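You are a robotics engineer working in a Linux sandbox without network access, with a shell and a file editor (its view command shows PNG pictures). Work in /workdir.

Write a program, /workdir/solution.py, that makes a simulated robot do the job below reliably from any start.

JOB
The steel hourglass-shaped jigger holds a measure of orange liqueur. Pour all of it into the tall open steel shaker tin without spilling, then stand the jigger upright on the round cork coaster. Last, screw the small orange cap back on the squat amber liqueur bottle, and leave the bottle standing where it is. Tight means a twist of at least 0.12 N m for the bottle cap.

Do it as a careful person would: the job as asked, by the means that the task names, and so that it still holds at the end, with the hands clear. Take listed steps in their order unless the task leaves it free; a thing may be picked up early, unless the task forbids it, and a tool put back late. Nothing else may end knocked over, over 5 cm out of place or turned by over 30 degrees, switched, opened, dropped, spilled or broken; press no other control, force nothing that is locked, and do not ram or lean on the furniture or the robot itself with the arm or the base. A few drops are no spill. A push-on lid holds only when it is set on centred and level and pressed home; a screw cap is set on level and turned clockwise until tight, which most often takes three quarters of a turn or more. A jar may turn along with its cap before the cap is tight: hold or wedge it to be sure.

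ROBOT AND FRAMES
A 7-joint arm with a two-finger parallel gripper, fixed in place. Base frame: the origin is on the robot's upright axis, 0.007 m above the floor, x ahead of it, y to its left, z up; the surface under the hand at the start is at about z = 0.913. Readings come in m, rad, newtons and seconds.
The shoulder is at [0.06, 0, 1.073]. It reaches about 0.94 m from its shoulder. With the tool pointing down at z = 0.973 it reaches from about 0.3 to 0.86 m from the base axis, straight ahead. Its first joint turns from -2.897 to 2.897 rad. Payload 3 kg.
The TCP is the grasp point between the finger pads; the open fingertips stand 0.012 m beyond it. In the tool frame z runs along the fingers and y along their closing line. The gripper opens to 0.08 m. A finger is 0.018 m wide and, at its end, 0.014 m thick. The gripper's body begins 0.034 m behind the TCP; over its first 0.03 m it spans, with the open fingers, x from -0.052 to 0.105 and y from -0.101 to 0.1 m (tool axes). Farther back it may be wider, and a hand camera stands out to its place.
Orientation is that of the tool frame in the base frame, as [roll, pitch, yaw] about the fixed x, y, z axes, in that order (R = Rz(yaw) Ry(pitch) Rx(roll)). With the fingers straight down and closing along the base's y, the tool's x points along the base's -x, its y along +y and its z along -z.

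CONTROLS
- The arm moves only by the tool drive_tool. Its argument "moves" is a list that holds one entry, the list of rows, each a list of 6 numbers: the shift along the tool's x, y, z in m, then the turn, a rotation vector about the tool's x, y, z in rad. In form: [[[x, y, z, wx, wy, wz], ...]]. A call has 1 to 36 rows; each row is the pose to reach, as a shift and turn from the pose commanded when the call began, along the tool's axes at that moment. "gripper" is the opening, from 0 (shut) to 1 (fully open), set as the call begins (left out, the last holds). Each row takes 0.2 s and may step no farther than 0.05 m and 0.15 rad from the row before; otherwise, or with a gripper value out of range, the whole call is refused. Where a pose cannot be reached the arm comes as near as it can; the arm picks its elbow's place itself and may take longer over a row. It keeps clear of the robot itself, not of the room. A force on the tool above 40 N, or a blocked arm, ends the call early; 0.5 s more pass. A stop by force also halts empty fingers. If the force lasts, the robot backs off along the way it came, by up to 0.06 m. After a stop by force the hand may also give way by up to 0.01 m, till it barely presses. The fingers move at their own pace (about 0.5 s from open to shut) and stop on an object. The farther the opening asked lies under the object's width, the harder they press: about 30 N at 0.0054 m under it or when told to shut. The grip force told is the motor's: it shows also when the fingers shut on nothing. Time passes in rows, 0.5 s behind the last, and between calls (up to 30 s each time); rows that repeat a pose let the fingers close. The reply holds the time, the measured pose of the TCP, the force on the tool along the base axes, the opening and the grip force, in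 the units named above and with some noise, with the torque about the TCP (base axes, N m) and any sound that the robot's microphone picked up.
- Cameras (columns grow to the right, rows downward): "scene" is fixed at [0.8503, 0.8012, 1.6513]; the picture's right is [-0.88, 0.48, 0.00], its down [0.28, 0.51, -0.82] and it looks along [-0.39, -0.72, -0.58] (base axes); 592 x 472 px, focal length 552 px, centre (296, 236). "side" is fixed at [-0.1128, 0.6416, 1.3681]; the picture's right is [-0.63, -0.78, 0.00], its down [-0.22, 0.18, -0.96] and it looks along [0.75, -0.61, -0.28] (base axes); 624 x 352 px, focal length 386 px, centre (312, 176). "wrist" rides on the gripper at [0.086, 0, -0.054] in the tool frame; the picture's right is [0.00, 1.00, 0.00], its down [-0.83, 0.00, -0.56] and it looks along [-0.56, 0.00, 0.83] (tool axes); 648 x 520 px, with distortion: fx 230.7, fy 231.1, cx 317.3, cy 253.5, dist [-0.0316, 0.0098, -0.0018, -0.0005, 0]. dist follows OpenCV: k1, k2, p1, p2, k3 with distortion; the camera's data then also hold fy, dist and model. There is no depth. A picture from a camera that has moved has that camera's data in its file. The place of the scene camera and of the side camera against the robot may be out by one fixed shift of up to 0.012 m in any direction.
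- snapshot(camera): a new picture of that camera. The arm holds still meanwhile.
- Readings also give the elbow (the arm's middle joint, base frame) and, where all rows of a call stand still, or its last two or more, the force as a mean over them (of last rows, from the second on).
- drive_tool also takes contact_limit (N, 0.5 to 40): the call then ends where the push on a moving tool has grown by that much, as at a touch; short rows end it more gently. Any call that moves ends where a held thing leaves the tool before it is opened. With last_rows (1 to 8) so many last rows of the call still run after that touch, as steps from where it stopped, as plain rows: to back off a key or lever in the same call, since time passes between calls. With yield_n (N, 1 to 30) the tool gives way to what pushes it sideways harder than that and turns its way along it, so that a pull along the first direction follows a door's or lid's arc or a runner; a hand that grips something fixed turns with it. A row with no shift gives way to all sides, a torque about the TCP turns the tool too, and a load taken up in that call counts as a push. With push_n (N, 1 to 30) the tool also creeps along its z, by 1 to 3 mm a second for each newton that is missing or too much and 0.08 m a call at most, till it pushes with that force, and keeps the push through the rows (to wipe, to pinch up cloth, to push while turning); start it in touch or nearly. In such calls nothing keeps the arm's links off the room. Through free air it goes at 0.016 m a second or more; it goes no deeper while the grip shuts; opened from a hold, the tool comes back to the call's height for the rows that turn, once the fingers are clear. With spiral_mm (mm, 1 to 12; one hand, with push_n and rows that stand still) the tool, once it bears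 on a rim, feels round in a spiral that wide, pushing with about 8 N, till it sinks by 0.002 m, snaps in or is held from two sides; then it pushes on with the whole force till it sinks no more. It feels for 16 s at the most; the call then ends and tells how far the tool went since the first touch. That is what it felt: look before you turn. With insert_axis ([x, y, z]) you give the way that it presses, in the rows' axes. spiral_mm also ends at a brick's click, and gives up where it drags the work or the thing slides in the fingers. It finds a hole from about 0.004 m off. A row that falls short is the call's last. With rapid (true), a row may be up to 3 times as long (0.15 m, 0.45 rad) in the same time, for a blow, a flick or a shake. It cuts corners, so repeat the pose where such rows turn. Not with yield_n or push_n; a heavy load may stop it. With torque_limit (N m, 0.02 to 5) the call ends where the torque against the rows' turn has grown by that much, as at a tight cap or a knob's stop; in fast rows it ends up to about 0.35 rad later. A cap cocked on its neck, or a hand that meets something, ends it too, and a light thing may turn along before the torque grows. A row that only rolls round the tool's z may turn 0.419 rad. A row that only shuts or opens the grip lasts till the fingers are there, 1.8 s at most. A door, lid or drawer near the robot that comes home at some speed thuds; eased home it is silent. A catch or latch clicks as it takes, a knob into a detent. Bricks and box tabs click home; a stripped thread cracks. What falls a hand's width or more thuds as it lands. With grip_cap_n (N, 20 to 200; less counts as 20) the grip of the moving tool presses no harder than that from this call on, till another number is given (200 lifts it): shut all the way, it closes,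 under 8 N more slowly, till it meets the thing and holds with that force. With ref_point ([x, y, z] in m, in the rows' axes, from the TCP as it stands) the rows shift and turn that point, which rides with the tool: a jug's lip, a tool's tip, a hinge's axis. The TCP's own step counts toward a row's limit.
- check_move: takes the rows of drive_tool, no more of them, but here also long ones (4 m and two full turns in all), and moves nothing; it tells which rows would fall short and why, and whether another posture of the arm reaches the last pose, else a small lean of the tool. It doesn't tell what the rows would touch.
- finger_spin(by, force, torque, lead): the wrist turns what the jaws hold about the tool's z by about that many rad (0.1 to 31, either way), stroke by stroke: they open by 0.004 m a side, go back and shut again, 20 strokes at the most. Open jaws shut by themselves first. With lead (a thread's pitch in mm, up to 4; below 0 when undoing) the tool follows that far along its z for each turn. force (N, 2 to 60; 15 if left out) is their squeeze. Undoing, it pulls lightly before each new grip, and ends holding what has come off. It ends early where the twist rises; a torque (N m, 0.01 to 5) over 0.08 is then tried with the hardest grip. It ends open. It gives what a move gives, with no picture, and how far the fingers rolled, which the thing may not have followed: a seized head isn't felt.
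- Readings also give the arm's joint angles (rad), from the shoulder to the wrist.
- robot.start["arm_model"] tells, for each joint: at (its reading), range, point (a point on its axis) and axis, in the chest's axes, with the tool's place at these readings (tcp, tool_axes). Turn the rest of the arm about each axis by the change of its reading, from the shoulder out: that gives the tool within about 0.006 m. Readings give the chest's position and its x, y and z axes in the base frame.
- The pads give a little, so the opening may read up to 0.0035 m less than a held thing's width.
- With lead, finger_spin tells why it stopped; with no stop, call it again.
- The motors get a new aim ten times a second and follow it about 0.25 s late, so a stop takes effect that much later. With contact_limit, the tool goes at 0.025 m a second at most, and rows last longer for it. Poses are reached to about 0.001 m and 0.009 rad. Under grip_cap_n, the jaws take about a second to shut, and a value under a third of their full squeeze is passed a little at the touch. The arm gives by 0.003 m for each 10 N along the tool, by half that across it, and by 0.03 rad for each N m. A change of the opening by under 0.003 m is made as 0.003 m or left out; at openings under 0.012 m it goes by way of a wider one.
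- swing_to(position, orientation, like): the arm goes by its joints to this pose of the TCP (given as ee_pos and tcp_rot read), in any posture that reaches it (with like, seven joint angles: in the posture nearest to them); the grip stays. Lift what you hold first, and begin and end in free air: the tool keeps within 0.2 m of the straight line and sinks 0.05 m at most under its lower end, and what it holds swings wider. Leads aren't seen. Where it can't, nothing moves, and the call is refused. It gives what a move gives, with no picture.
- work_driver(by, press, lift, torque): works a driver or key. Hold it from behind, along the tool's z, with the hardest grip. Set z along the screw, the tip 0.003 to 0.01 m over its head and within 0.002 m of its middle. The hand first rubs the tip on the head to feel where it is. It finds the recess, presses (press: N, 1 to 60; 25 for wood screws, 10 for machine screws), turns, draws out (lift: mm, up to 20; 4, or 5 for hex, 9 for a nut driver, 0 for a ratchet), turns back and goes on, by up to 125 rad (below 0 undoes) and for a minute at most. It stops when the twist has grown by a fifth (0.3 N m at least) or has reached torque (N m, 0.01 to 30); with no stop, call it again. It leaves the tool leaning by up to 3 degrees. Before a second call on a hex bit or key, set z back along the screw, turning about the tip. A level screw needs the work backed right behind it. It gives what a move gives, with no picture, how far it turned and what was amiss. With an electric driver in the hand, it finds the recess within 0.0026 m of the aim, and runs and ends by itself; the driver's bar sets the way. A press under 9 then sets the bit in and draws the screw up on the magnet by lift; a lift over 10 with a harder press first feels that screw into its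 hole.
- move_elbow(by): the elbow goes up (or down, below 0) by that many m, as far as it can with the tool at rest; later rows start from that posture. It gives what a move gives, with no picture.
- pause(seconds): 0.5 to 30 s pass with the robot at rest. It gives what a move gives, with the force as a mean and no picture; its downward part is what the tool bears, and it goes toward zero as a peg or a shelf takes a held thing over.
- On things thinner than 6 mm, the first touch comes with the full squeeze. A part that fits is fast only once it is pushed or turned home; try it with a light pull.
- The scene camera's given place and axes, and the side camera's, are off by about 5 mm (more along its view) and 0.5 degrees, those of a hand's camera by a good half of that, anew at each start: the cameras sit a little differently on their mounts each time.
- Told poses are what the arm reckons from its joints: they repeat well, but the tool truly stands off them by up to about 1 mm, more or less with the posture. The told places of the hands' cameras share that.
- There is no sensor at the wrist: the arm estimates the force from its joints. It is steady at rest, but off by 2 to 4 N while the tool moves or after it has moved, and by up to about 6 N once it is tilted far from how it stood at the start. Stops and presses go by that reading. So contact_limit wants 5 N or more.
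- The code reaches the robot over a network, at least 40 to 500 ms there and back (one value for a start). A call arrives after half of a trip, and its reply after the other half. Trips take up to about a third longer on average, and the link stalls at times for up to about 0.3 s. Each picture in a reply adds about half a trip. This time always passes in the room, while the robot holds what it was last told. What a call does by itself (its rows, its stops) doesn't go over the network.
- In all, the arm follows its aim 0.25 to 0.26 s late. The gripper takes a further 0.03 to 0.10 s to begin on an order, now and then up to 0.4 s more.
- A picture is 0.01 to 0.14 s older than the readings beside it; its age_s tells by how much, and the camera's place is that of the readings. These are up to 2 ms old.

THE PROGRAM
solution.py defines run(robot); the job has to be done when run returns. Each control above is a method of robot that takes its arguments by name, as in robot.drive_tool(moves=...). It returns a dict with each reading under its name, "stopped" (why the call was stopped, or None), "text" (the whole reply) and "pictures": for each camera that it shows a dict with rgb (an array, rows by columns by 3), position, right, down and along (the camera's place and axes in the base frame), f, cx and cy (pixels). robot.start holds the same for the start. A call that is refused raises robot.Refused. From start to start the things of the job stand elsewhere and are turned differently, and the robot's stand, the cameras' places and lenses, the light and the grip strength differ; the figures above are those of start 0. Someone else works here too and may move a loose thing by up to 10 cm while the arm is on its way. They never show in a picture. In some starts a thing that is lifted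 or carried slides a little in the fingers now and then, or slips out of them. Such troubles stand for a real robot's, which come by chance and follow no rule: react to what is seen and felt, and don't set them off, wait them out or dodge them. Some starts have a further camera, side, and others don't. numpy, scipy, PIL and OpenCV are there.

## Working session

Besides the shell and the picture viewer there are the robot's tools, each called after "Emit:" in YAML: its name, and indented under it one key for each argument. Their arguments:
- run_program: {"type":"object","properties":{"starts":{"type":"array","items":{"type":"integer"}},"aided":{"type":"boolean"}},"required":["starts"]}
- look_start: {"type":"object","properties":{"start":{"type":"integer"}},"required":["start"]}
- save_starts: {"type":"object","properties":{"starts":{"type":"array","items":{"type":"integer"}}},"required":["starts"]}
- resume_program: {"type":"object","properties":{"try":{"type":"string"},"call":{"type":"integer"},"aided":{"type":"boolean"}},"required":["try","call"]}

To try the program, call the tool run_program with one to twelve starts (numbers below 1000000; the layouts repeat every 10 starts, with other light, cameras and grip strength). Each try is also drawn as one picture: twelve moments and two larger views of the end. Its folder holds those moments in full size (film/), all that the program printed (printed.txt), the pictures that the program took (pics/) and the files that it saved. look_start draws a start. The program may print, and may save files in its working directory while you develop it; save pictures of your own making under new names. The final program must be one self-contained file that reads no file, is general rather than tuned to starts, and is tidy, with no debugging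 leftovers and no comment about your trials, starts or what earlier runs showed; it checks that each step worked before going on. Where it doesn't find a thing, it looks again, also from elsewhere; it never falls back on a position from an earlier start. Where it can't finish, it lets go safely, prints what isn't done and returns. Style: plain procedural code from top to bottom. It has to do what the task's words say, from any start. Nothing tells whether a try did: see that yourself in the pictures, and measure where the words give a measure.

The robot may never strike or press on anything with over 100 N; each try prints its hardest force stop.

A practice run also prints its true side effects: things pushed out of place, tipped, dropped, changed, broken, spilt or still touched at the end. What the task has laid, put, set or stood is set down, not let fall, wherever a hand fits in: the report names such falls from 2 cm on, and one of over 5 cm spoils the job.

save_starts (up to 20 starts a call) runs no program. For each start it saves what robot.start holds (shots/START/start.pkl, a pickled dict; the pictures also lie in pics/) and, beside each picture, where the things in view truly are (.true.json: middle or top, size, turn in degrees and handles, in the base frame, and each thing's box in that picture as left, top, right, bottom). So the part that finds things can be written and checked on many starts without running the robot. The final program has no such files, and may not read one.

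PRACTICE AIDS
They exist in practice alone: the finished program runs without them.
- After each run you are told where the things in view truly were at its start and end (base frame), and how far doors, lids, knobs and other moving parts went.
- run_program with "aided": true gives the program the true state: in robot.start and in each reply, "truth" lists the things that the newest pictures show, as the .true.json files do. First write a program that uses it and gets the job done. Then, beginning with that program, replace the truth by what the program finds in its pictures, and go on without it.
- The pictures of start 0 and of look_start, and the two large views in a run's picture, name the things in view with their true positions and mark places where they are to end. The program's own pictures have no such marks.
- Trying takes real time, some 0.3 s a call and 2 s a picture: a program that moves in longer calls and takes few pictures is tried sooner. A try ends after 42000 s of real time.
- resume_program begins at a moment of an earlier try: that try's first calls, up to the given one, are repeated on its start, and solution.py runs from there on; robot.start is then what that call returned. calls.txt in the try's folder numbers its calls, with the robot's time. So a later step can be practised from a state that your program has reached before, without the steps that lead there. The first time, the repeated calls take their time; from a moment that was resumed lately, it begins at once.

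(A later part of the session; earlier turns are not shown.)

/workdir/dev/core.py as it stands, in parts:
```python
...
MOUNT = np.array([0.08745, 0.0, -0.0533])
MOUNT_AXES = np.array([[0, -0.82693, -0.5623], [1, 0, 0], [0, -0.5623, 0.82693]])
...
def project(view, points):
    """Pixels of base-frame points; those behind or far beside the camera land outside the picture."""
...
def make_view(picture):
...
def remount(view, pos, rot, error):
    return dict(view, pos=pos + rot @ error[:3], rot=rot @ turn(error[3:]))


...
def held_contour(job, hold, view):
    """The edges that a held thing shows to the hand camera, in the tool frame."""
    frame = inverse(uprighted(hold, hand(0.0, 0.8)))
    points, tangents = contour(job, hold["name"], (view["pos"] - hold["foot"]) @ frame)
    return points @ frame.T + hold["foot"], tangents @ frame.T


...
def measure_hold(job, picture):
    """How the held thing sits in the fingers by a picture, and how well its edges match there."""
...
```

```bash
cd /workdir; cat dev/parts/60_plan.py dev/parts/70_look.py
```

```text
# ---------------------------------------------------------------- planning

PAD = np.array([0, 0, 0.002])                    # middle of the finger pads in the tool frame
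GRIP_HEIGHT = {"jigger": 0.0755, "cap": 0.0162}  # where the pads take each thing
GRIP_WIDTH = {"jigger": 0.019, "cap": 0.0313}
# Pitches of the fingers that may take each thing, with what each costs.
GRIP_PITCHES = {"jigger": {0.1: 0.0, 0.22: 0.3, 0.35: 0.7, 0.48: 1.0},
                "cap": {1.57: 0.0, 1.36: 0.5, 1.78: 0.5, 1.15: 1.0, 1.95: 1.0, 0.95: 1.5}}
TILTS = np.radians(np.arange(0, 116, 5))         # the jigger's tilts in a pour
SET_ON = 0.0145                                  # how far the cap goes over the neck before its thread bears
STROKE, LAST_TURN = np.radians(30), np.radians(14)


def hold_of(name, place, pos, rot):
    """How a thing that stands at place sits in the tool frame."""
    return {"name": name, "foot": (place - pos) @ rot, "axis": UP @ rot}


def load_of(hold):
    """A held thing as balls in the tool frame."""
    if hold is None:
        return None
    heights, radii = np.array(OUTLINE[hold["name"]]).T
    z = np.linspace(0.006, heights[-1] - 0.006, int(heights[-1] / 0.011) + 1)
    return np.c_[hold["foot"] + np.outer(z, hold["axis"]), np.interp(z, heights, radii) + 0.002]


def uprighted(hold, rot):
    """The tool axes nearest to rot with which the held thing stands upright."""
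    lean = np.cross(rot @ hold["axis"], UP)
    return turn(unit(lean) * np.arctan2(norm(lean), UP @ rot @ hold["axis"])) @ rot


def grip_point(name, place, rot):
    return place + GRIP_HEIGHT[name] * UP - rot @ PAD


def stand_off(pos, rot):
    """The point back and above pos from which the open hand comes onto a thing."""
    return pos + 0.08 * unit(UP - rot[..., 2] * [1, 1, 0])


def pour_paths(job, hold):
    """Ways to come down beside the tin and tip the jigger with its lip low over it: places, axes and costs."""
    tin = job["things"]["tin"]
    toward, drift, spin = choices(np.radians(np.arange(-90, 91, 15)), [-0.5, 0, 0.5], [-0.4, 0, 0.4])
    tipping = turn(level(toward + np.pi / 2)[:, None] * TILTS[:, None])
    rot = yaw(np.outer(drift, TILTS)) @ tipping @ yaw(np.outer(spin, TILTS)) @ uprighted(hold, hand(0.0, 0.3))
    flow = level(toward[:, None] + np.outer(drift, TILTS))
    top, radius = OUTLINE["jigger"][-1]
    lip = rot @ (hold["foot"] + top * hold["axis"])
    lip += radius * (np.cos(TILTS)[:, None] * flow - np.outer(np.sin(TILTS), UP))
    short = np.interp(np.degrees(TILTS), [0, 25, 60, 115], [0.056, 0.014, 0.013, 0.004])  # of the tin's axis
    pos = height_of("tin") * UP - short[:, None] * flow - lip
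    heights = np.arange(0.008, 0.18, 0.003)
    centres, radii = hand_balls(pos + tin, rot, GRIP_WIDTH["jigger"], load_of(hold))
    drop = heights[np.argmax([gap_to(job, "tin", centres + height * UP, radii) > 0.005 for height in heights], 0)]
    apart = np.abs(np.subtract.outer(TILTS, TILTS))
    drop = np.max(drop[:, None, :] - 0.09 * (np.hypot(apart, 0.1) - 0.1), -1)
    cost = 60 * drop[:, 5:14].mean(1) + 0.2 * (np.abs(drift) + np.abs(spin))
    pos = pos + drop[..., None] * UP
    hover = pos[:, :1] + np.maximum(0, top + 0.02 - drop[:, :1, None]) * UP
    side, shape = choices(bearing(job, tin) + np.linspace(-2, 2, 21), np.flatnonzero(cost < 6.5))
    pos = tin + apply(yaw(side)[:, None], np.hstack([hover, pos])[shape])
    return pos, yaw(side)[:, None] @ np.hstack([rot[:, :1], rot])[shape], cost[shape]


def set_down_paths(job, hold, place):
    """Ways to stand the held thing at place and draw back from it: places, axes and costs."""
    rot = yaw(bearing(job, place) + np.linspace(-3, 3, 41)) @ uprighted(hold, hand(0.0, 0.8))
    pos = place - rot @ hold["foot"]
    pos = np.stack([pos + 0.04 * UP, pos, (pos + stand_off(pos, rot)) / 2, stand_off(pos, rot)], 1)
    return pos, np.repeat(rot[:, None], 4, 1), np.zeros(len(pos))


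def coaster_paths(job, hold):
    return set_down_paths(job, hold, job["things"]["coaster"] + height_of("coaster") * UP)


def screw_paths(job, hold):
    """Ways to lower the cap onto the neck and turn it by a stroke and a bit: places, axes and costs."""
    neck = job["things"]["bottle"] + height_of("bottle") * UP
    angles = np.r_[0, np.linspace(0, STROKE + LAST_TURN, 7)]
    rot = yaw(np.linspace(-np.pi, np.pi, 48, endpoint=False)[:, None] - angles) @ uprighted(hold, hand(0.0, 1.3))
    pos = neck + np.outer(np.r_[0.035, np.full(7, -SET_ON - 0.005)], UP) - rot @ hold["foot"]
    return pos, rot, np.zeros(len(pos))


# For each place that a thing is carried to: the ways to work there, and how wide the jaws go meanwhile.
WORK = {"tin": (pour_paths, 0.019), "coaster": (coaster_paths, 0.08), "bottle": (screw_paths, 0.046)}


def work_costs(job, joints, hold, target, paths):
    """Rough costs of going from a posture to each of the paths and along it, and the postures at their starts."""
    pos, rot, cost = paths
    pos0, rot0 = forward(job["arm"], joints)[:2]
    total, first = np.full(len(pos), np.inf), np.zeros((len(pos), 7))
    near = (norm(pos - 0.21 * rot[..., 2] - job["arm"]["points"][1]) < 0.8).all(1)
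    if near.any():
        way, axes = between(pos0, rot0, pos[near, 0], rot[near, 0], 10)
        postures, slack = follow(job["arm"], joints, way + np.outer(0.08 * np.sin(np.arange(1, 11) * np.pi / 10), UP), axes)
        first[near] = postures[:, -1]
        coarse = np.unique(np.linspace(0, pos.shape[1] - 1, 9).round().astype(int))
        total[near] = cost[near] + strain(slack, FAR) + 0.15 * angle_between(rot0, rot[near, 0]) + path_cost(
            job, first[near], pos[near][:, coarse], rot[near][:, coarse], WORK[target][1], load_of(hold), target)[0]
    return total, first


def low_elbow(job, joints):
    return 2 * np.maximum(0, job["counter"] + 0.4 - forward(job["arm"], joints)[2][..., 3, 2])


def distinct_best(cost, postures, count):
    """Indices of the cheapest postures that differ clearly from each other."""
    picked = []
    for i in np.argsort(cost):
        if np.isinf(cost[i]) or len(picked) == count:
            break
        if all(np.abs(postures[i] - postures[k])[3:].max() > 0.3 for k in picked):
            picked.append(i)
    return picked


def lookout(job, joints, hold, target):
    """The point nearest to a posture's from which the hand camera sees the target past the load."""
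    pos, rot = forward(job["arm"], joints)[:2]
    view = hand_view(job, dict(job["picture"], told=(MOUNT, MOUNT_AXES)), GRIP_WIDTH[hold["name"]], hold)
    spots = pos + np.stack(choices(np.linspace(-0.18, 0.18, 13), np.linspace(-0.18, 0.18, 13), [0, 0.07, 0.14]), 1)
    top, radius = OUTLINE[target][-1]
    ring = job["things"][target] + top * UP + radius * level(np.arange(12) * np.pi / 6)
    shown = sample(view["open"], project(view, (ring - spots[:, None]) @ rot)).mean(1)
    cost = route_costs(job, joints, [(spots, rot)], GRIP_WIDTH[hold["name"]], load_of(hold))[0]
    cost += 8 * norm(spots - pos) + 10 * np.maximum(0, 0.75 - shown)
    return spots[np.argmin(cost)] if np.isfinite(cost).any() else pos


def plan_carry(job, joints, hold, target):
    """The best way to take a held thing to a target: cost, stops, and the path of the work there."""
    pos, rot, own_cost = paths = WORK[target][0](job, hold)
    rough, first = work_costs(job, joints, hold, target, paths)
    plans = [(np.inf, None, None, None)]
    for i in distinct_best(rough, first, 8):
        stops = routes_across(job, *forward(job["arm"], joints)[:2], lookout(job, first[i], hold, target), rot[i, 0])
        stops.append((pos[i, 0] + 0 * stops[0][0], rot[i, 0]))
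        cost, last = route_costs(job, joints, stops, GRIP_WIDTH[hold["name"]], load_of(hold))
        same = np.full(len(cost), i)
        cost += own_cost[i] + path_cost(job, last, pos[same], rot[same], WORK[target][1], load_of(hold), target)[0]
        if np.isfinite(cost).any():
            plans.append(cheapest(cost, last, stops) + ((pos[i], rot[i]),))
        if len(plans) > 3:
            break
    return min(plans, key=lambda plan: plan[0])


def plan_work(job, hold, target):
    """Cost and posture, at cruising height, from which the work at a target goes best."""
    pos, rot, own_cost = WORK[target][0](job, hold)
    path, lean, wrist = choices(np.arange(len(pos)), [-1, 0, 1], [-2.3, -1.3, 0, 1.3, 2.3])
    first = postures_for(job, pos[path, 0], rot[path, 0], lean, wrist)[0]
    cost = own_cost[path] + path_cost(job, first, pos[path], rot[path], WORK[target][1], load_of(hold), target)[0]
    for i in distinct_best(cost + low_elbow(job, first), first, 6):
        up_cost, _, high = route_up(job, first[i], GRIP_WIDTH[hold["name"]], load_of(hold))
        if np.isfinite(up_cost):
            return cost[i] + up_cost, high
    return np.inf, None


def plan_grip(job, name, target):
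    """The posture, standing off a thing, from which taking it and working with it at the target go best."""
    place = job["things"][name]
    later = dict(job, things={other: spot for other, spot in job["things"].items() if other != name})
    azimuth, lean, wrist = choices(np.linspace(-3.04, 3.04, 31), [-1, 0, 1], [-2.3, -1.3, 0, 1.3, 2.3])
    grips = []
    for pitch, pitch_cost in GRIP_PITCHES[name].items():
        rot = hand(bearing(job, place) + azimuth, pitch)
        pos = grip_point(name, place, rot)
        hold = hold_of(name, place, pos[0], rot[0])
        gripping, slack = postures_for(job, pos, rot, lean, wrist)
        cost, ready = path_cost(later, gripping, *between(pos, rot, stand_off(pos, rot), rot, 5), 0.08)
        cost = np.maximum(cost, strain(slack, clearance(later, gripping, 0.08))) + low_elbow(job, gripping)
        cost += pitch_cost + plan_work(later, hold, "coaster" if target == "tin" else target)[0]
        paths = pour_paths(later, hold) if target == "tin" else None
        for i in distinct_best(cost, gripping, 8):
            lifted = reach(job["arm"], gripping[i], pos[i] + 0.03 * UP, rot[i], 5)[0]
            rough = work_costs(later, lifted, hold, target, paths)[0].min() if paths else 0
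            grips.append((cost[i] + rough, cost[i], ready[i], lifted, hold))
    plans = []
    for rough, cost, ready, lifted, hold in sorted(grips, key=lambda grip: grip[0]):
        if np.isinf(rough) or len(plans) == 3:
            break
        cost += route_up(job, ready, 0.08)[0]
        if target == "tin" and np.isfinite(cost):
            cost += plan_carry(later, lifted, hold, target)[0]
        note(job, "grip", name, rough, cost, hold["axis"], ready)
        if np.isfinite(cost):
            plans.append((cost, ready))
    if not plans:
        raise RuntimeError(f"there is no clear way to take the {name}")
    return min(plans, key=lambda plan: plan[0])[1]


# ---------------------------------------------------------------- looking

NEEDED = ("coaster", "tin", "bottle", "cap", "jigger")


def snapshot(job):
    job["picture"] = make_view(job["robot"].snapshot(camera="wrist")["pictures"]["wrist"])
    return job["picture"]


def look(job):
    return hand_view(job, snapshot(job), job["now"]["opening"], job["hold"])


def overview(job, azimuth, steep):
    """A picture from cruising height: from over the things if steep, else from the robot's side of them."""
    radius, pitch, roll = (0.6, 0.9, 0.0) if steep else (0.46, 1.5, np.pi)
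    pos = job["arm"]["points"][0] + radius * level(azimuth)
    pos[2] = job["counter"] + CRUISE
    swing(job, postures_for(job, pos, hand(azimuth, pitch, roll))[0])
    return snapshot(job)


def is_like(name, edges, colours):
    return edges > LEAST_LIKENESS[kind_of(name)][0] and colours > LEAST_LIKENESS[kind_of(name)][1]


def find(job, names, views, centre, leeway=0.0003):
    """Enter each of the named things that the views show round centre."""
    for name in names:
        job["things"].pop(name, None)
        found = candidates(job, name, views, centre, leeway=leeway)
        note(job, "find", name, found[:3])
        for place, edges, colours in found:
            if is_like(name, edges, colours):
                job["things"][name] = place
                break


def find_all(job, pictures, centre):
    """Set the camera's mount, the counter and all things from pictures with open, empty fingers."""
    job["mount"], job["things"] = mount_error(pictures), {}
    views = [hand_view(job, picture, 0.08) for picture in pictures]
    job["colour"] = counter_colour(views)
    find(job, ["coaster"], views, centre, leeway=0.02)
    if job["things"]:
        job["things"]["coaster"] = refine(job, "coaster", job["things"]["coaster"], views, 0.003, 0.02)
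        job["counter"] = job["things"]["coaster"][2]
        find(job, ["tin", "bottle", "mezcal"], views, centre, leeway=0.005)
        fit_together(job, views)
        views = [hand_view(job, picture, 0.08) for picture in pictures]
        order = ("tin", "bottle", "mezcal", "cap", "strainer", "martini", "martini 2", "jigger", "pint")
        find(job, [name for name in order if name not in job["things"]], views, centre)


def survey(job):
    """Look over the whole counter, and again from other places as long as a needed thing is missing."""
    pos, rot = tool(job)
    travel(job, [(np.r_[pos[:2], job["counter"] + CRUISE], rot)])
    sweep = [-0.1, 0.4, 0.9, 1.4][::1 if bearing(job, pos) < 0.65 else -1]
    pictures = [overview(job, azimuth, False) for azimuth in sweep]
    for steep, azimuths in ((True, 0.65 + 0.72 * (np.array(sweep[::-1]) - 0.65)), (True, [-0.3, 0.3, 0.65, 1.0, 1.6]),
                            (False, [1.8, 1.15, 0.65, 0.15, -0.5])):
        pictures += [overview(job, azimuth, steep) for azimuth in azimuths]
        find_all(job, pictures, 0.5 * level(0.65))
        missing = [name for name in NEEDED if name not in job["things"]]
        if not missing:
            return
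    raise RuntimeError("not found: " + ", ".join(missing))


def held_contour(job, hold, view):
    """The edges that a held thing shows to the hand camera, in the tool frame."""
    frame = inverse(uprighted(hold, hand(0.0, 0.8)))
    points, tangents = contour(job, hold["name"], (view["pos"] - hold["foot"]) @ frame)
    return points @ frame.T + hold["foot"], tangents @ frame.T


def slid(hold, change):
    """A hold shifted by the first three numbers and turned about the pads by the last three."""
    rot = turn(change[3:])
    return dict(hold, foot=PAD + change[:3] + rot @ (hold["foot"] - PAD), axis=rot @ hold["axis"])


def measure_hold(job, picture):
    """How the held thing sits in the fingers by a picture, and how well its edges match there."""
    view, hold = remount(picture, MOUNT, MOUNT_AXES, job["mount"]), job["hold"]
    shifts = np.stack(choices(np.linspace(-0.006, 0.006, 25), [-0.0004, 0, 0.0004], np.linspace(-0.006, 0.006, 25)), 1)
    trials = []
    for angle in np.linspace(-0.4, 0.4, 21):
        agree, seen = edge_support(view, *held_contour(job, slid(hold, np.r_[0, 0, 0, 0, angle, 0]), view), shifts)
        merit = agree / (seen + 20) - 10 * norm(shifts) - 0.1 * abs(angle)
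        trials.append((merit.max(), np.r_[shifts[np.argmax(merit)], 0, angle, 0]))
    hold = slid(hold, max(trials, key=lambda trial: trial[0])[1])
    points, tangents = held_contour(job, hold, view)
    change = fit_edges(lambda c: [(view, PAD + c[:3] + (points - PAD) @ turn(c[3:]).T, tangents)],
                       np.zeros(6), np.array([0.001, 0.0005, 0.001, 0.005, 0.05, 0.005]))
    hold = slid(hold, change)
    agree, seen = edge_support(view, *held_contour(job, hold, view), np.zeros((1, 3)))
    return hold, agree[0] / (seen[0] + 5)


def check_hold(job):
    """Feel and see that the held thing is still in the fingers, and enter how it sits there now."""
    name = job["hold"]["name"]
    hold, match = measure_hold(job, snapshot(job))
    note(job, "hold", name, hold["foot"], hold["axis"], match, job["now"]["opening"])
    if abs(job["now"]["opening"] - GRIP_WIDTH[name]) > 0.006:
        raise RuntimeError(f"the {name} is not in the fingers")
    if match > 0.25:
        job["hold"] = hold
    return hand_view(job, job["picture"], job["now"]["opening"], job["hold"])


def watch(job, name):
    """A new view, in which the load and, unless it is hidden, the named thing are seen to be in their places."""
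    view = check_hold(job) if job["hold"] else look(job)
    if likeness(job, name, job["things"][name], [view])[2] > 30:
        place = refine(job, name, job["things"][name], [view], 0.008)
        edges, colours, seen = likeness(job, name, place, [view])
        note(job, "watch", name, place, edges, colours, seen)
        if not is_like(name, 1.6 * edges, 1.6 * colours):
            job["last seen"] = job["things"].pop(name)
            raise RuntimeError(f"the {name} is not where it was")
    return view


def search_with_load(job, name):
    """Look for a thing that has been moved, from here and then from above, with the load kept upright."""
    views = [look(job)]
    go_up(job)
    pos, rot = tool(job)
    for angle in (0, 0.5, -0.5, 1.0, -1.0):
        stops = [(pos[None], yaw(angle) @ rot)]
        if np.isfinite(route_costs(job, joints_now(job), stops, job["now"]["opening"], load_of(job["hold"]))[0][0]):
            travel(job, [(pos, yaw(angle) @ rot)])
            views.append(look(job))
        if angle < 0:
            find(job, [name], views, job["last seen"])
            if name in job["things"]:
                return
    raise RuntimeError(f"the {name} is not found")
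```

```bash
cd /workdir; cat dev/parts/80_job.py dev/wrap.py dev/e7.py; cat dev/t_hold.py dev/data.py dev/t_plan.py dev/calls.py dev/e6.py
```

```text
# ---------------------------------------------------------------- handling

TIGHT = 0.12    # twist of a tight cap, N m
PRESS = 16      # N down on the cap, so that the bottle holds on the counter against that twist
THREAD = 0.004  # the cap sinks by this much in a turn


def regripped(pos, rot, old, new):
    """The tool poses that put a thing, held as new, where the given poses put it when held as old."""
    slide = inverse(uprighted(old, hand(0.0, 0.8))) @ uprighted(new, hand(0.0, 0.8))
    return pos + rot @ (old["foot"] - slide @ new["foot"]), rot @ slide


def take(job, name, target):
    """Pick a thing up from the counter in a grip that suits the work at the target."""
    ready = plan_grip(job, name, target)
    pos, rot = forward(job["arm"], ready)[:2]
    _, stops, high = route_up(job, ready, 0.08)
    go_up(job)
    swing(job, high)
    stops = stops[-2::-1] + [(pos, rot)]
    if np.isinf(route_costs(job, joints_now(job), [(p[None], r) for p, r in stops], 0.08, None)[0][0]):
        raise RuntimeError(f"there is no clear way down to the {name}")
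    watch(job, name)
    for stop in stops:
        travel(job, [stop])
        view = watch(job, name)
    for share in (0.4, 0.0):
        job["things"][name] = refine(job, name, job["things"][name], [view], 0.008)
        pos = grip_point(name, job["things"][name], rot)
        if not glide(job, pos + share * (stand_off(pos, rot) - pos), rot, speed=0.08):
            raise RuntimeError(f"the hand was held up at the {name}")
        view = watch(job, name)
    place = refine(job, name, job["things"][name], [view], 0.004)
    glide(job, grip_point(name, place, rot), rot, gripper=(GRIP_WIDTH[name] + 0.016) / 0.08)
    set_jaws(job, 0, 6, grip_cap_n=60)
    job["hold"], job["taken from"] = hold_of(name, place, *tool(job)), job["things"].pop(name)
    check_hold(job)
    glide(job, tool(job)[0] + 0.03 * UP, rot, speed=0.05)
    check_hold(job)


def carry(job, target):
    """Bring the held thing over the target. Gives the path of the work there and the last views of the target."""
    if target not in job["things"]:
        search_with_load(job, target)
    for _ in range(10):
        hold = job["hold"]
        cost, stops, _, path = plan_carry(job, joints_now(job), hold, target)
        note(job, "carry", target, cost)
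        if np.isinf(cost):
            change_posture(job, target)
            continue
        views = []
        for pos, rot in stops:
            travel(job, [regripped(pos, uprighted(hold, rot), hold, job["hold"])])
            views.append(watch(job, target))
            if norm(job["hold"]["axis"] - hold["axis"]) > 0.08:
                break
        else:
            return regripped(*path, hold, job["hold"]), views[-2:]
    raise RuntimeError(f"there is no clear way to the {target}")


def change_posture(job, target):
    go_up(job)
    if target == "tin":
        job["now"] = job["robot"].move_elbow(by=0.2)
        return
    cost, high = plan_work(job, job["hold"], target)
    if np.isinf(cost):
        raise RuntimeError(f"there is no room for the hand at the {target}")
    swing(job, high)


def shift_of(job, name, views, leeway=0.0003):
    """Enter the place at which the views show a thing, and give how far that is from its former one."""
    old = job["things"][name]
    job["things"][name] = refine(job, name, old, views, 0.008, leeway)
    note(job, "shift", name, job["things"][name], job["things"][name] - old)
    return job["things"][name] - old


def set_down(job, place):
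    """Lower the held thing, upright, until it stands at place. Then let go and draw back."""
    for _ in range(4):
        hold = job["hold"]
        rot = uprighted(hold, tool(job)[1])
        pos = place - rot @ hold["foot"]
        travel(job, [(pos + 0.009 * UP, rot)])
        check_hold(job)
        if norm(job["hold"]["axis"] - hold["axis"]) < 0.04:
            break
    if not touch_down(job, pos - 0.014 * UP, rot):
        raise RuntimeError(f"nothing bears the {hold['name']}")
    note(job, "touched", tool(job)[0] - pos)
    set_jaws(job, GRIP_WIDTH[hold["name"]] + 0.008, 6)
    set_jaws(job, 0.08)
    job["hold"], job["things"][hold["name"]] = None, place
    glide(job, stand_off(pos, rot), rot, speed=0.08)


def pour_liqueur(job):
    if not job["hold"]:
        take(job, "jigger", "tin")
    (pos, rot), views = carry(job, "tin")
    hold = job["hold"]
    pos = pos + shift_of(job, "tin", views)
    travel(job, [(pos[1], rot[1])])
    pos, rot = regripped(pos + shift_of(job, "tin", views + [watch(job, "tin")]), rot, hold, job["hold"])
    pos = pos + EXTRA * UP
    travel(job, [(pos[1], rot[1])])
    send(job, pos[2:], rot[2:])
    job["now"] = job["robot"].pause(seconds=3)
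    check_hold(job)
    tilt = np.arccos(UP @ tool(job)[1] @ job["hold"]["axis"])
    note(job, "tilt", np.degrees(tilt))
    back = np.arange(max(1, np.argmin(angle_between(rot, tool(job)[1]))), 0, -1)
    travel(job, [(pos[back[0]], rot[back[0]])])
    send(job, pos[back], rot[back])
    travel(job, [(pos[0], rot[0])])
    check_hold(job)
    if tilt < np.radians(95):
        raise RuntimeError("the jigger was not tipped far enough to run empty")


def stand_jigger(job):
    if not job["hold"]:
        take(job, "jigger", "coaster")
    shift_of(job, "coaster", carry(job, "coaster")[1])
    set_down(job, job["things"]["coaster"] + height_of("coaster") * UP)
    views = [watch(job, "jigger")]
    shift_of(job, "jigger", views)
    shift_of(job, "coaster", views + [watch(job, "coaster")])


def set_cap_on(job):
    if not job["hold"]:
        take(job, "cap", "bottle")
    views = carry(job, "bottle")[1]
    shift_of(job, "bottle", views, 0.002)
    for offset in np.array([(0, 0), (0, 0), (1, 0), (-1, 0), (0, 1), (0, -1), (2, 0), (-2, 0)]) * 0.0014:
        for height in (0.02, 0.005):
            rot = uprighted(job["hold"], tool(job)[1])
            pos = job["things"]["bottle"] + height_of("bottle") * UP - rot @ job["hold"]["foot"]
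            pos += offset @ [np.cross(rot[:, 1], UP), rot[:, 1]]
            glide(job, pos + height * UP, rot, speed=0.04)
            if height > 0.01:
                shift_of(job, "bottle", views[-1:] + [watch(job, "bottle")], 0.002)
        touch_down(job, pos - (SET_ON + 0.012) * UP, rot)
        note(job, "sunk", tool(job)[0] - pos)
        if pos[2] - tool(job)[0][2] > SET_ON - 0.005:
            check_hold(job)
            return
    raise RuntimeError("the cap does not go onto the neck")


def turn_cap(job, centre, angle, rows):
    """Turn the gripped cap clockwise while pressing it down. Gives the twist that is read at the end."""
    pos, rot = tool(job)
    turns = yaw(-angle * np.arange(1, rows + 1) / rows)
    if not send(job, centre + turns @ (pos - centre), turns @ rot, push_n=PRESS, insert_axis=(-UP @ rot).tolist()):
        raise RuntimeError("the hand was held up in turning the cap")
    return (job["now"]["ft_torque"] + np.cross(tool(job)[0] - centre, job["now"]["contact_force"]))[2]


def feel_twist(job, centre, count):
    """The twist that the cap takes. It is rocked a little, so that the offset of the readings drops out."""
    return np.mean([-turn_cap(job, centre, -0.04, 3) + turn_cap(job, centre, 0.04, 3) for _ in range(count)]) / 2


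def tighten_cap(job):
    pos, rot = tool(job)
    centre = pos + rot @ job["hold"]["foot"]
    job["hold"] = None
    for _ in range(30):
        turn_cap(job, centre, 0, 6)
        turn_cap(job, centre, STROKE, 8)
        twist = feel_twist(job, centre, 2)
        if twist > TIGHT / 2:
            twist = (twist + 2 * feel_twist(job, centre, 4)) / 3
        note(job, "twist", twist, job["now"]["contact_force"], tool(job)[0], job["now"]["opening"])
        if twist > TIGHT:
            turn_cap(job, centre, LAST_TURN, 5)
            twist = feel_twist(job, centre, 6)
            note(job, "last twist", twist)
        set_jaws(job, 0.046)
        if twist > TIGHT:
            break
        centre = centre - THREAD * STROKE / (2 * np.pi) * UP
        glide(job, grip_point("cap", centre, rot) + 0.0006 * PRESS * UP, rot)
        view = look(job)
        centre = refine(job, "cap", centre, [view], 0.004)
        note(job, "cap", centre, likeness(job, "cap", centre, [view]), tool(job)[0] - grip_point("cap", centre, rot))
        glide(job, grip_point("cap", centre, rot), rot)
        set_jaws(job, 0, 6)
    glide(job, tool(job)[0] + 0.06 * UP, tool(job)[1], speed=0.08)
    look(job)


# ================================================================ development logging
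import pickle, time, traceback
np.set_printoptions(precision=4, suppress=True, linewidth=200)
LOG, NOTES, TRUE = [], [], {}
TRUE_NAMES={'jigger':'jigger','shaker tin':'tin','coaster':'coaster','orange liqueur bottle':'bottle','mezcal bottle':'mezcal','bottle cap':'cap','shaker strainer top':'strainer'}
def note(job, *a):
    NOTES.append((len(LOG), a))
    with open('notes.txt','a') as f: print(len(LOG)-1, f"t={job['now']['time_s']:.0f}", *[fmt(x) for x in a], true_of(a), file=f)
def fmt(x):
    if isinstance(x,(float,np.floating)): return f'{x:.4f}'.rstrip('0') if abs(x)<0.1 else f'{x:.2f}'
    if isinstance(x,(tuple,list)): return '('+' '.join(fmt(y) for y in x)+')'
    return str(x)
def true_of(a):
    if a[0]=='cap' and 'cap' in TRUE: return f"TRUE {TRUE['cap']['centre']} {TRUE['bottle']['yaw']} rel {(TRUE['cap']['yaw']-TRUE['bottle']['yaw'])%360} tilt {TRUE['cap']['tilt']}"
    if len(a)>1 and isinstance(a[1],str) and a[1] in TRUE and a[0] in('watch','shift','hold'): t=TRUE[a[1]]; return f"TRUE {t.get('centre',t.get('top'))} {t.get('tilt')}"
    return ''
class Logged:
    def __init__(s, robot): s.robot=robot; s.start=robot.start; s.Refused=robot.Refused; LOG.append(('start',{},robot.start,None)); s.job=None
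    def __getattr__(s, name):
        def call(**k):
            try: r=getattr(s.robot,name)(**k)
            except s.Refused as e:
                LOG.append((name,k,{'refused':str(e)},None)); note(s.job,'REFUSED',name,str(e)[:150]); raise
            st=None
            if name=='snapshot' and s.job: st=pickle.loads(pickle.dumps({a:b for a,b in s.job.items() if a not in('robot','tables','picture')}))
            for t in r.get('truth',[]) if name=='snapshot' else []:
                if t['name'] in TRUE_NAMES: TRUE[TRUE_NAMES[t['name']]]=t
            LOG.append((name,k,r,st))
            if r.get('stopped'): note(s.job,'STOPPED',r['stopped'])
            return r
        return call
def new_job(robot):
    return {"robot": robot, "now": robot.start, "arm": read_arm(robot.start) if 'arm_model' in robot.start else None, "things": {}, "counter": 0.92, "hold": None,
           "tables": {kind: distance_table(outline) for kind, outline in OUTLINE.items()}}
def run(robot):
    robot=Logged(robot); job=robot.job=new_job(robot)
    try: main(job)
    except Exception: print(traceback.format_exc()[-600:])
    pickle.dump((LOG,NOTES),open('log.pkl','wb'))

EXTRA=0.0
def main(job):
    survey(job); note(job,'things',job['things'],job['counter'])
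    pour_liqueur(job); stand_jigger(job); set_cap_on(job); tighten_cap(job); go_up(job)
from data import *
from core import *
LOG,NOTES=pickle.load(open(sys.argv[1]+'/log.pkl','rb'))
ims=[]
for i,(n,k,r,st) in enumerate(LOG):
    if st and st['hold']:
        t=time.time(); v=make_view(r['pictures']['wrist']); h,m=measure_hold(st,v)
        hz=(PAD-h['foot'])@h['axis']; w=h['foot']+(0.0775 if h['name']=='jigger' else 0.0118)*h['axis']
        p,R=tool(st); tr=[t for t in r.get('truth',[]) if t['name']==('jigger' if h['name']=='jigger' else 'bottle cap')]
        c=p+R@(h['foot']+height_of(h['name'])/2*h['axis'])
        print(i,st['now']['time_s'],st['now']['opening'],f"m {m:.2f} pitch {np.arctan2(-h['axis'][2],h['axis'][0]):.3f} side {h['axis'][1]:.3f} waist {(w*1e3).round(1)} tilt {np.degrees(np.arccos((R@h['axis'])[2])):.1f}",(tr[0]['tilt'],((c-tr[0]['centre'])*1e3).round(1)) if tr else '',f'{time.time()-t:.2f}s')
import sys; sys.path.insert(0,'/workdir/dev')
import pickle, glob, json, time, numpy as np
np.set_printoptions(precision=3,suppress=True,linewidth=170)
NAMES={'jigger':'jigger','shaker tin':'tin','coaster':'coaster','orange liqueur bottle':'bottle','mezcal bottle':'mezcal','bottle pourer':'mezcal','bottle cap':'cap','shaker strainer top':'strainer','shaker cap':'strainer','pint glass':'pint'}
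def rz(d): a=np.radians(d); return np.array([[np.cos(a),-np.sin(a)],[np.sin(a),np.cos(a)]])
REL={'cap':rz(133)@[.642-.836,.32-.049],'strainer':rz(133)@[.551-.836,.424-.049],'martini':rz(133)@[.345-.836,.453-.049],'martini 2':rz(135)@[.46-.865,.54-.039],'pint':rz(178)@[.634-.442,.119-.314]}
def truth_of(log):
    T={}; zt=None
    for l in log:
        for t in l.get('truth',[]):
            if t['name']=='shaker tin': zt=t['foot_top_z'][0]
            if t['name'] in NAMES and NAMES[t['name']] not in T:
                T[NAMES[t['name']]]=np.array(t.get('centre',t.get('top'))[:2])
                if NAMES[t['name']]=='mezcal': my=t['yaw']
    if 'mezcal' in T:
        for k,v in REL.items(): T.setdefault(k,T['mezcal']+rz(my)@v)
    return {k:np.r_[v,zt] for k,v in T.items()},zt
def layouts():
    L={}
    for f in sorted(glob.glob('/workdir/runs/007_*/e3.pkl')):
        L[int(f.split('start')[1][:-7])]=truth_of(pickle.load(open(f,'rb')))
    T,zt=L[7]; L[17]=({k:np.r_[rz(45)@(v[:2]-T['jigger'][:2])+[.139,.45],zt] for k,v in T.items()},zt)
    return L
def offline_job(T,zt):
    import core
    s=pickle.load(open('/workdir/shots/3/start.pkl','rb'))
    return dict(now=s,arm=core.read_arm(s),things=dict(T),counter=zt,tables={k:core.distance_table(v) for k,v in core.OUTLINE.items()})
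from data import *
from core import *
import core
import multiprocessing as mp
def one(a):
    k,(T,zt)=a; job=offline_job(T,zt); t=time.time(); N=[]; core.note=lambda j,*a:N.append(a); out=f'{k}'
    job.update(picture=make_view(job['now']['pictures']['wrist']),mount=np.zeros(6),hold=None)
    for name,targets in(('jigger',['tin','coaster']),('cap',['bottle'])):
        t=time.time(); N.clear()
        try: q=plan_grip(job,name,targets)
        except RuntimeError as e: out+=f'\n   FAIL {e}'; continue
        p,R=forward(job['arm'],q)[:2]; g=grip_point(name,T[name],R); hold=hold_of(name,T[name],g,R); ql=reach(job['arm'],q,g+.03*UP,R,8)[0]; del job['things'][name]
        out+=f"\n   {name} {time.time()-t:.0f}s pitch {np.arctan2(-R[2,2],R[2,0]):.2f} {[(round(float(n[2]),1),round(float(n[3]),1)) for n in N][:4]} q {q.round(1)}"
        for tg in targets:
            c,st,ql,path=plan_carry(job,ql,hold,tg); out+=f' {tg} {c:.1f}'
            if st is None: break
            if tg=='tin':
                P,Rs=path; lip=(P+Rs@(hold['foot']+.1217*hold['axis']))[1:,2]-.0228*np.sin(TILTS)-zt-.166; out+=f" lip {(lip[4:16:2]*1e3).round().astype(int)}"
        job['things']['jigger']=T['coaster']+.006*UP
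    return out
if __name__=='__main__': print('\n'.join(mp.Pool(2).map(one,layouts().items(),1)))
from data import *
LOG,NOTES=pickle.load(open(sys.argv[1]+'/log.pkl','rb'))
a,b=int(sys.argv[2]),int(sys.argv[3])
for i,(n,k,r,st) in list(enumerate(LOG))[a:b]:
    if n=='snapshot' or 'ee_pos' not in r: continue
    o={x:(np.round(y,3).tolist() if not isinstance(y,str) else y) for x,y in k.items() if x not in('moves','like','position','orientation')}
    m=k.get('moves'); extra=[l for l in r['text'].split('\n') if l.split(':')[0] not in('time_s','ee_pos','tcp_rot','contact_force','mean force','ft_torque','opening','grasp_force','joint angles','elbow','chest position','chest axes') and not l.startswith('joints allow')]
    print(i,n[:5],r['time_s'],(len(m[0]),np.round(m[0][-1],3).tolist()) if m else '',o or '',r['ee_pos'],'F',r['contact_force'],'T',r['ft_torque'],r['opening'],r['grasp_force'],np.round(r['joint angles'],2).tolist() if len(sys.argv)>4 else '',' | '.join(extra)[:260])

def tr(job,*tag):
    v=look(job); note(job,*tag,TRUE['bottle']['centre'],TRUE['bottle']['yaw'],(TRUE['cap']['yaw']-TRUE['bottle']['yaw'])%360); return v
def main(job):
    rb=job['robot']; job.update(pickle.load(open('/workdir/runs/009_start38/log.pkl','rb'))[0][45][3]); job['now']=rb.pause(seconds=0.5)
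    def roll(a,step,still=0,**k):
        n=int(np.ceil(abs(a)/step)); job['now']=rb.drive_tool(moves=[[[0,0,0,0,0,a*min(i+1,n)/n] for i in range(n+still)]],**k); return job['now']['ft_torque'][2]
    set_jaws(job,0.045); p0,R0=tool(job); last=0
    for N,A in [(20,.42)]*3+[(20,.25)]+[(20,.1)]*5+[(20,.2)]*2+[(10,.1)]*3+[(15,.1)]*3+[(25,.1)]*3+[(3,.1)]*3:
        glide(job,p0+last*0.0006*UP,R0); glide(job,p0,R0); set_jaws(job,0,6,grip_cap_n=200); last=N
        job['now']=rb.drive_tool(moves=[[[0]*6]*8],push_n=N)
        t=[roll(A,0.05,push_n=N)]
        for k in range(3): t+=[roll(-0.04,0.014,push_n=N),roll(0.04,0.014,push_n=N)]
        t=np.array(t); z=tool(job)[0][2]
        set_jaws(job,0.045); tr(job,N,t,round((t[::2].mean()-t[1::2].mean())/2,2),round(z-p0[2],4))
```

View /workdir/start0/pics/000_scene.png

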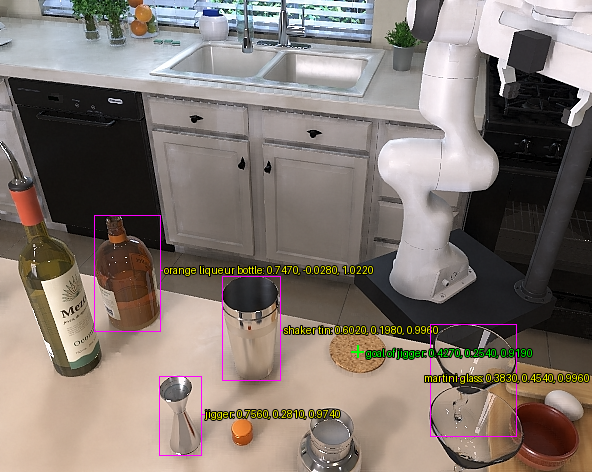

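```bash
cd /workdir; export OMP_NUM_THREADS=1 OPENBLAS_NUM_THREADS=1; cut -c1-220 runs/015_start4/notes.txt | tail -60; ls runs/015_start4 runs/015_start4/pics | head -80; cd dev; python3 t_hold.py ../runs/015_start4
```

```text
42 t=76 hold jigger [-0.0747  0.0001  0.0157] [ 0.9826 -0.0005 -0.1856] 0.39 0.0184 TRUE [0.689, 0.379, 1.17] 2
42 t=76 watch tin [0.8921 0.3648 0.9213] 0.85 0.95 31.81 TRUE [0.894, 0.363, 1.004] 0
44 t=79 hold jigger [-0.0744  0.0015  0.0165] [ 0.9812 -0.0133 -0.1925] 0.51 0.0184 TRUE [0.761, 0.502, 1.17] 1
44 t=79 watch tin [0.8951 0.3646 0.9209] 0.74 0.98 84.14 TRUE [0.894, 0.363, 1.004] 0
46 t=81 hold jigger [-0.0744  0.0017  0.0166] [ 0.9811 -0.0149 -0.1929] 0.50 0.0184 TRUE [0.761, 0.503, 1.17] 2
46 t=81 watch tin [0.8951 0.3644 0.9209] 0.74 0.98 86.00 TRUE [0.894, 0.363, 1.004] 0
48 t=84 hold jigger [-0.0743  0.0011  0.0158] [ 0.9821 -0.0092 -0.1879] 0.47 0.0184 TRUE [0.82, 0.383, 1.171] 2
48 t=84 shift tin [0.8951 0.3644 0.9209] [-0.0017  0.0011 -0.0005] TRUE [0.894, 0.363, 1.004] 0
50 t=87 hold jigger [-0.0751  0.002   0.0164] [ 0.9819 -0.0156 -0.1886] 0.41 0.0184 TRUE [0.819, 0.382, 1.051] 1
50 t=87 watch tin [0.8954 0.3642 0.9196] 0.84 0.98 54.44 TRUE [0.894, 0.363, 1.004] 0
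50 t=87 shift tin [0.8954 0.3642 0.9195] [ 0.0004 -0.0002 -0.0014] TRUE [0.894, 0.363, 1.004] 0
53 t=97 hold jigger [-0.0757  0.0021  0.0107] [ 0.9948 -0.0172 -0.1008] 0.41 0.0181 TRUE [0.881, 0.408, 1.138] 117
53 t=97 tilt 117.15 
56 t=105 hold jigger [-0.0746  0.0018  0.0105] [ 0.9954 -0.0131 -0.0946] 0.53 0.0181 TRUE [0.818, 0.384, 1.17] 5
56 t=105 carry coaster inf 
59 t=113 REFUSED swing_to it found no way there; nothing moved 
61 t=118 REFUSED swing_to it found no way there; nothing moved 
63 t=124 REFUSED swing_to it found no way there; nothing moved 
64 t=128 carry coaster 2.31 
65 t=128 hold jigger [-0.0752  0.0014  0.0063] [ 0.9995 -0.0129 -0.0275] 0.51 0.0181 TRUE [0.517, 0.39, 1.408] 3
67 t=132 hold jigger [-0.0755  0.002   0.0075] [ 0.9993 -0.0144 -0.0333] 0.50 0.0181 TRUE [0.451, 0.325, 1.408] 2
69 t=135 hold jigger [-0.0756  0.0016  0.008 ] [ 0.9993 -0.0118 -0.0366] 0.49 0.0181 TRUE [0.384, 0.26, 1.408] 2
71 t=140 hold jigger [-0.0761  0.0015  0.0102] [ 0.9988 -0.01   -0.0483] 0.50 0.0181 TRUE [0.385, 0.257, 1.101] 1
71 t=140 watch coaster [0.5045 0.3789 0.9216] 0.69 0.98 49.99 TRUE [0.505, 0.382, 0.924] 0
73 t=144 hold jigger [-0.0759  0.0016  0.0101] [ 0.9987 -0.0116 -0.0491] 0.49 0.0181 TRUE [0.505, 0.377, 1.033] 1
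73 t=144 shift coaster [0.5045 0.3789 0.9216] [-0.0005 -0.0019  0.0002] TRUE [0.505, 0.382, 0.924] 0
75 t=147 hold jigger [-0.0764 -0.0003  0.0102] [ 0.9989  0.0044 -0.0472] 0.56 0.0181 TRUE [0.504, 0.376, 1.001] 1
76 t=147 STOPPED stopped in row 11: the force on the tool changed by as much as was asked; the commanded pose now lies on the row's line, as far along as the tool got 
77 t=150 STOPPED stopped in row 5: the force on the tool changed by as much as was asked; the commanded pose now lies on the row's line, as far along as the tool got 
77 t=152 touched [-0.     -0.0006 -0.0037] 
81 t=158 watch jigger [0.5008 0.3713 0.9272] 0.51 0.84 162.00 TRUE [0.5, 0.373, 0.988] 0
81 t=158 shift jigger [0.5008 0.3713 0.9272] [-0.0037 -0.0076 -0.0004] TRUE [0.5, 0.373, 0.988] 0
82 t=158 watch coaster [0.5058 0.3796 0.9216] 0.67 0.97 57.00 TRUE [0.505, 0.382, 0.924] 0
82 t=158 shift coaster [0.5058 0.3796 0.9215] [ 0.0013  0.0007 -0.0001] TRUE [0.505, 0.382, 0.924] 0
82 t=158 grip cap 1.90 2.40 [-0.3702 -0.     -0.929 ] [ 0.4211  0.4634  0.0782  1.6597  0.3303  0.7725 -0.9886] 
82 t=158 grip cap 1.91 2.41 [-0.3702 -0.     -0.929 ] [ 0.792   0.4918 -0.3624  1.6407  0.5928  0.8412 -1.1321] 
82 t=158 grip cap 1.94 2.46 [-0.3702 -0.     -0.929 ] [ 0.3114  0.5673  0.1764  1.4707  0.3112  0.9979 -1.3718] 
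87 t=170 watch cap [0.6934 0.3942 0.9207] 0.78 0.98 114.00 TRUE [0.692, 0.393, 0.932] 0
89 t=174 watch cap [0.693  0.3962 0.9198] 0.74 0.98 113.00 TRUE [0.692, 0.393, 0.932] 0
91 t=175 watch cap [0.6935 0.3971 0.9194] 0.72 0.98 113.00 TRUE [0.692, 0.393, 0.932] 0
93 t=178 watch cap [0.6941 0.3984 0.9198] 0.73 0.98 113.00 TRUE [0.692, 0.393, 0.932] 0
95 t=180 watch cap [0.6932 0.3969 0.9214] 0.68 0.98 113.00 TRUE [0.692, 0.393, 0.932] 0
98 t=183 hold cap [0.0065 0.     0.0162] [-0.3717  0.0013 -0.9284] 0.64 0.0313 TRUE [0.691, 0.393, 0.932] 0
100 t=185 hold cap [0.0057 0.0001 0.0168] [-0.3717 -0.0034 -0.9284] 0.68 0.0313 TRUE [0.692, 0.393, 0.963] 0
100 t=185 carry bottle 1.91 
102 t=192 hold cap [ 0.0054 -0.0007  0.0194] [-0.4886 -0.0001 -0.8725] 0.71 0.0313 TRUE [0.606, 0.34, 1.245] 0
102 t=192 carry bottle 1.37 
104 t=194 hold cap [ 0.0054 -0.0009  0.0195] [-0.4954  0.0093 -0.8686] 0.72 0.0313 TRUE [0.606, 0.341, 1.244] 8
106 t=199 hold cap [0.0057 0.0001 0.0175] [-0.4214  0.0046 -0.9068] 0.56 0.0313 TRUE [0.724, 0.158, 1.246] 8
106 t=199 watch bottle [ 0.8516 -0.0233  0.9214] 0.64 0.97 36.00 TRUE [0.849, -0.023, 1.03] 0
108 t=203 hold cap [0.0062 0.     0.016 ] [-0.3624  0.0081 -0.932 ] 0.73 0.0313 TRUE [0.847, -0.026, 1.243] 3
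108 t=203 watch bottle [ 0.8492 -0.0233  0.922 ] 0.81 0.96 119.44 TRUE [0.849, -0.023, 1.03] 0
108 t=203 carry bottle inf 
111 t=211 carry bottle inf 
112 t=212 carry bottle inf 
113 t=213 carry bottle inf 
114 t=214 carry bottle inf 
115 t=215 carry bottle inf 
116 t=216 carry bottle inf 
117 t=217 carry bottle inf 
runs/015_start4:
calls.txt
film
film.png
log.pkl
notes.txt
pics
printed.txt
solution.py

runs/015_start4/pics:
000_scene.json
000_scene.png
000_side.json
000_side.png
000_wrist.json
000_wrist.png
003_wrist.json
003_wrist.png
006_wrist.json
006_wrist.png
008_wrist.json
008_wrist.png
010_wrist.json
010_wrist.png
015_wrist.json
015_wrist.png
018_wrist.json
018_wrist.png
020_wrist.json
020_wrist.png
022_wrist.json
022_wrist.png
027_wrist.json
027_wrist.png
029_wrist.json
029_wrist.png
032_wrist.json
032_wrist.png
034_wrist.json
034_wrist.png
036_wrist.json
036_wrist.png
040_wrist.json
040_wrist.png
042_wrist.json
042_wrist.png
045_wrist.json
045_wrist.png
047_wrist.json
047_wrist.png
050_wrist.json
050_wrist.png
052_wrist.json
052_wrist.png
055_wrist.json
055_wrist.png
057_wrist.json
057_wrist.png
060_wrist.json
060_wrist.png
064_wrist.json
064_wrist.png
068_wrist.json
068_wrist.png
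080_wrist.json
080_wrist.png
082_wrist.json
082_wrist.png
084_wrist.json
084_wrist.png
087_wrist.json
087_wrist.png
089_wrist.json
089_wrist.png
091_wrist.json
091_wrist.png
098_wrist.json
098_wrist.png
099_wrist.json
34 61.4 0.0186 m 0.48 pitch 0.212 side -0.001 waist [1.3 0.2 1.5] tilt 0.2 (0, array([ 0.2,  0.3, -2.9])) 0.57s
36 64.0 0.0184 m 0.36 pitch 0.289 side 0.001 waist [1.  0.6 5.7] tilt 3.7 (1, array([ 6.2,  0.2, -3.1])) 0.53s
38 68.8 0.0184 m 0.43 pitch 0.167 side -0.003 waist [0.8 0.2 3.3] tilt 7.0 (4, array([ 0.7,  0.1, -3.4])) 0.51s
40 72.2 0.0184 m 0.53 pitch 0.186 side 0.004 waist [1.5 0.1 1.3] tilt 1.3 (3, array([-0.3, -0.5, -1.4])) 0.54s
42 75.5 0.0184 m 0.39 pitch 0.187 side -0.001 waist [1.5 0.1 1.3] tilt 0.1 (2, array([-0. ,  0.2, -1.7])) 0.56s
44 78.9 0.0184 m 0.51 pitch 0.194 side -0.013 waist [1.7 0.5 1.6] tilt 0.9 (1, array([-0.3,  0.1, -1.8])) 0.60s
46 80.7 0.0184 m 0.50 pitch 0.194 side -0.015 waist [1.7 0.5 1.6] tilt 0.2 (2, array([ 0.3,  0.1, -1.7])) 0.56s
48 84.1 0.0184 m 0.47 pitch 0.189 side -0.009 waist [1.8 0.4 1.3] tilt 0.5 (2, array([-0.2,  0.3, -1.6])) 0.55s
50 87.3 0.0184 m 0.41 pitch 0.190 side -0.016 waist [1.  0.8 1.8] tilt 0.8 (1, array([-0.4,  0.3, -2.8])) 0.50s
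53 96.6 0.0181 m 0.41 pitch 0.101 side -0.017 waist [1.4 0.8 2.9] tilt 117.2 (117, array([-1.9,  2.6,  2. ])) 0.58s
56 105.1 0.0181 m 0.53 pitch 0.095 side -0.013 waist [2.6 0.8 3.1] tilt 5.1 (5, array([-0. ,  0.5, -1.9])) 0.60s
65 128.5 0.0181 m 0.51 pitch 0.027 side -0.013 waist [2.3 0.5 4.1] tilt 4.0 (3, array([ 0.1,  0.8, -1.7])) 0.59s
67 132.2 0.0181 m 0.50 pitch 0.033 side -0.014 waist [1.9 0.8 4.9] tilt 0.4 (2, array([ 0.9,  1.9, -2.5])) 0.59s
69 135.0 0.0181 m 0.49 pitch 0.037 side -0.012 waist [1.8 0.7 5.2] tilt 0.6 (2, array([ 0.2,  2.1, -2.6])) 0.62s
71 140.4 0.0181 m 0.50 pitch 0.048 side -0.010 waist [1.3 0.7 6.4] tilt 0.6 (1, array([ 0.6,  3.6, -3.3])) 0.64s
73 144.5 0.0181 m 0.49 pitch 0.049 side -0.012 waist [1.5 0.7 6.3] tilt 0.2 (1, array([ 0.4,  3.3, -3.3])) 0.67s
75 146.6 0.0181 m 0.56 pitch 0.047 side 0.004 waist [1.  0.  6.5] tilt 0.7 (1, array([-0.5,  3.5, -4.2])) 0.66s
98 182.8 0.0313 m 0.64 pitch 1.952 side 0.001 waist [2.1 0.  5.3] tilt 0.2 (0, array([1.9, 3.6, 1.6])) 0.50s
100 185.3 0.0313 m 0.68 pitch 1.952 side -0.003 waist [1.3 0.  5.8] tilt 0.3 (0, array([1.6, 4.3, 0.8])) 0.42s
102 191.5 0.0313 m 0.71 pitch 2.081 side -0.000 waist [-0.4 -0.7  9.1] tilt 7.4 (0, array([ 3.1,  6.8, -1.7])) 0.50s
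104 194.4 0.0313 m 0.72 pitch 2.089 side 0.009 waist [-0.5 -0.8  9.3] tilt 0.5 (8, array([ 3. ,  6.1, -0.7])) 0.51s
106 198.7 0.0313 m 0.56 pitch 2.006 side 0.005 waist [0.8 0.1 6.8] tilt 5.0 (8, array([4.2, 2.5, 0.6])) 0.47s
108 203.0 0.0313 m 0.73 pitch 1.942 side 0.008 waist [2.  0.1 5. ] tilt 3.6 (3, array([2.3, 0.9, 0.9])) 0.52s
```

```bash
cd /workdir/dev; export OMP_NUM_THREADS=1 OPENBLAS_NUM_THREADS=1; cat > v_hold.py <<'E'
from data import *
from core import *
LOG,NOTES=pickle.load(open(sys.argv[1]+'/log.pkl','rb'))
ims=[]
for i in map(int,sys.argv[2:]):
    n,k,r,st=LOG[i]
    v=make_view(r['pictures']['wrist']); 
    own=remount(v,MOUNT,MOUNT_AXES,st['mount'])
    c=project(own,np.array([0,0,0.005])).astype(int); S=5; W=55
    im=cv2.resize(r['pictures']['wrist']['rgb'][c[1]-W:c[1]+W,c[0]-W:c[0]+W,::-1],None,fx=S,fy=S,interpolation=cv2.INTER_CUBIC)
    if st['hold']:
        h,m=measure_hold(st,v)
        for p in project(own,held_contour(st,h,own)[0]): cv2.circle(im,tuple(((p-c+W+.5)*S).astype(int).tolist()),1,(255,0,0),-1)
    cv2.putText(im,str(i),(5,20),0,.7,(0,255,0),2); ims.append(im)
while len(ims)%3: ims.append(ims[0]*0)
cv2.imwrite('/tmp/v.png',np.vstack([np.hstack(ims[i:i+3]) for i in range(0,len(ims),3)]))
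E
python3 v_hold.py ../runs/015_start4 95 98 100 102 106 108
```

```text
(no output)
```

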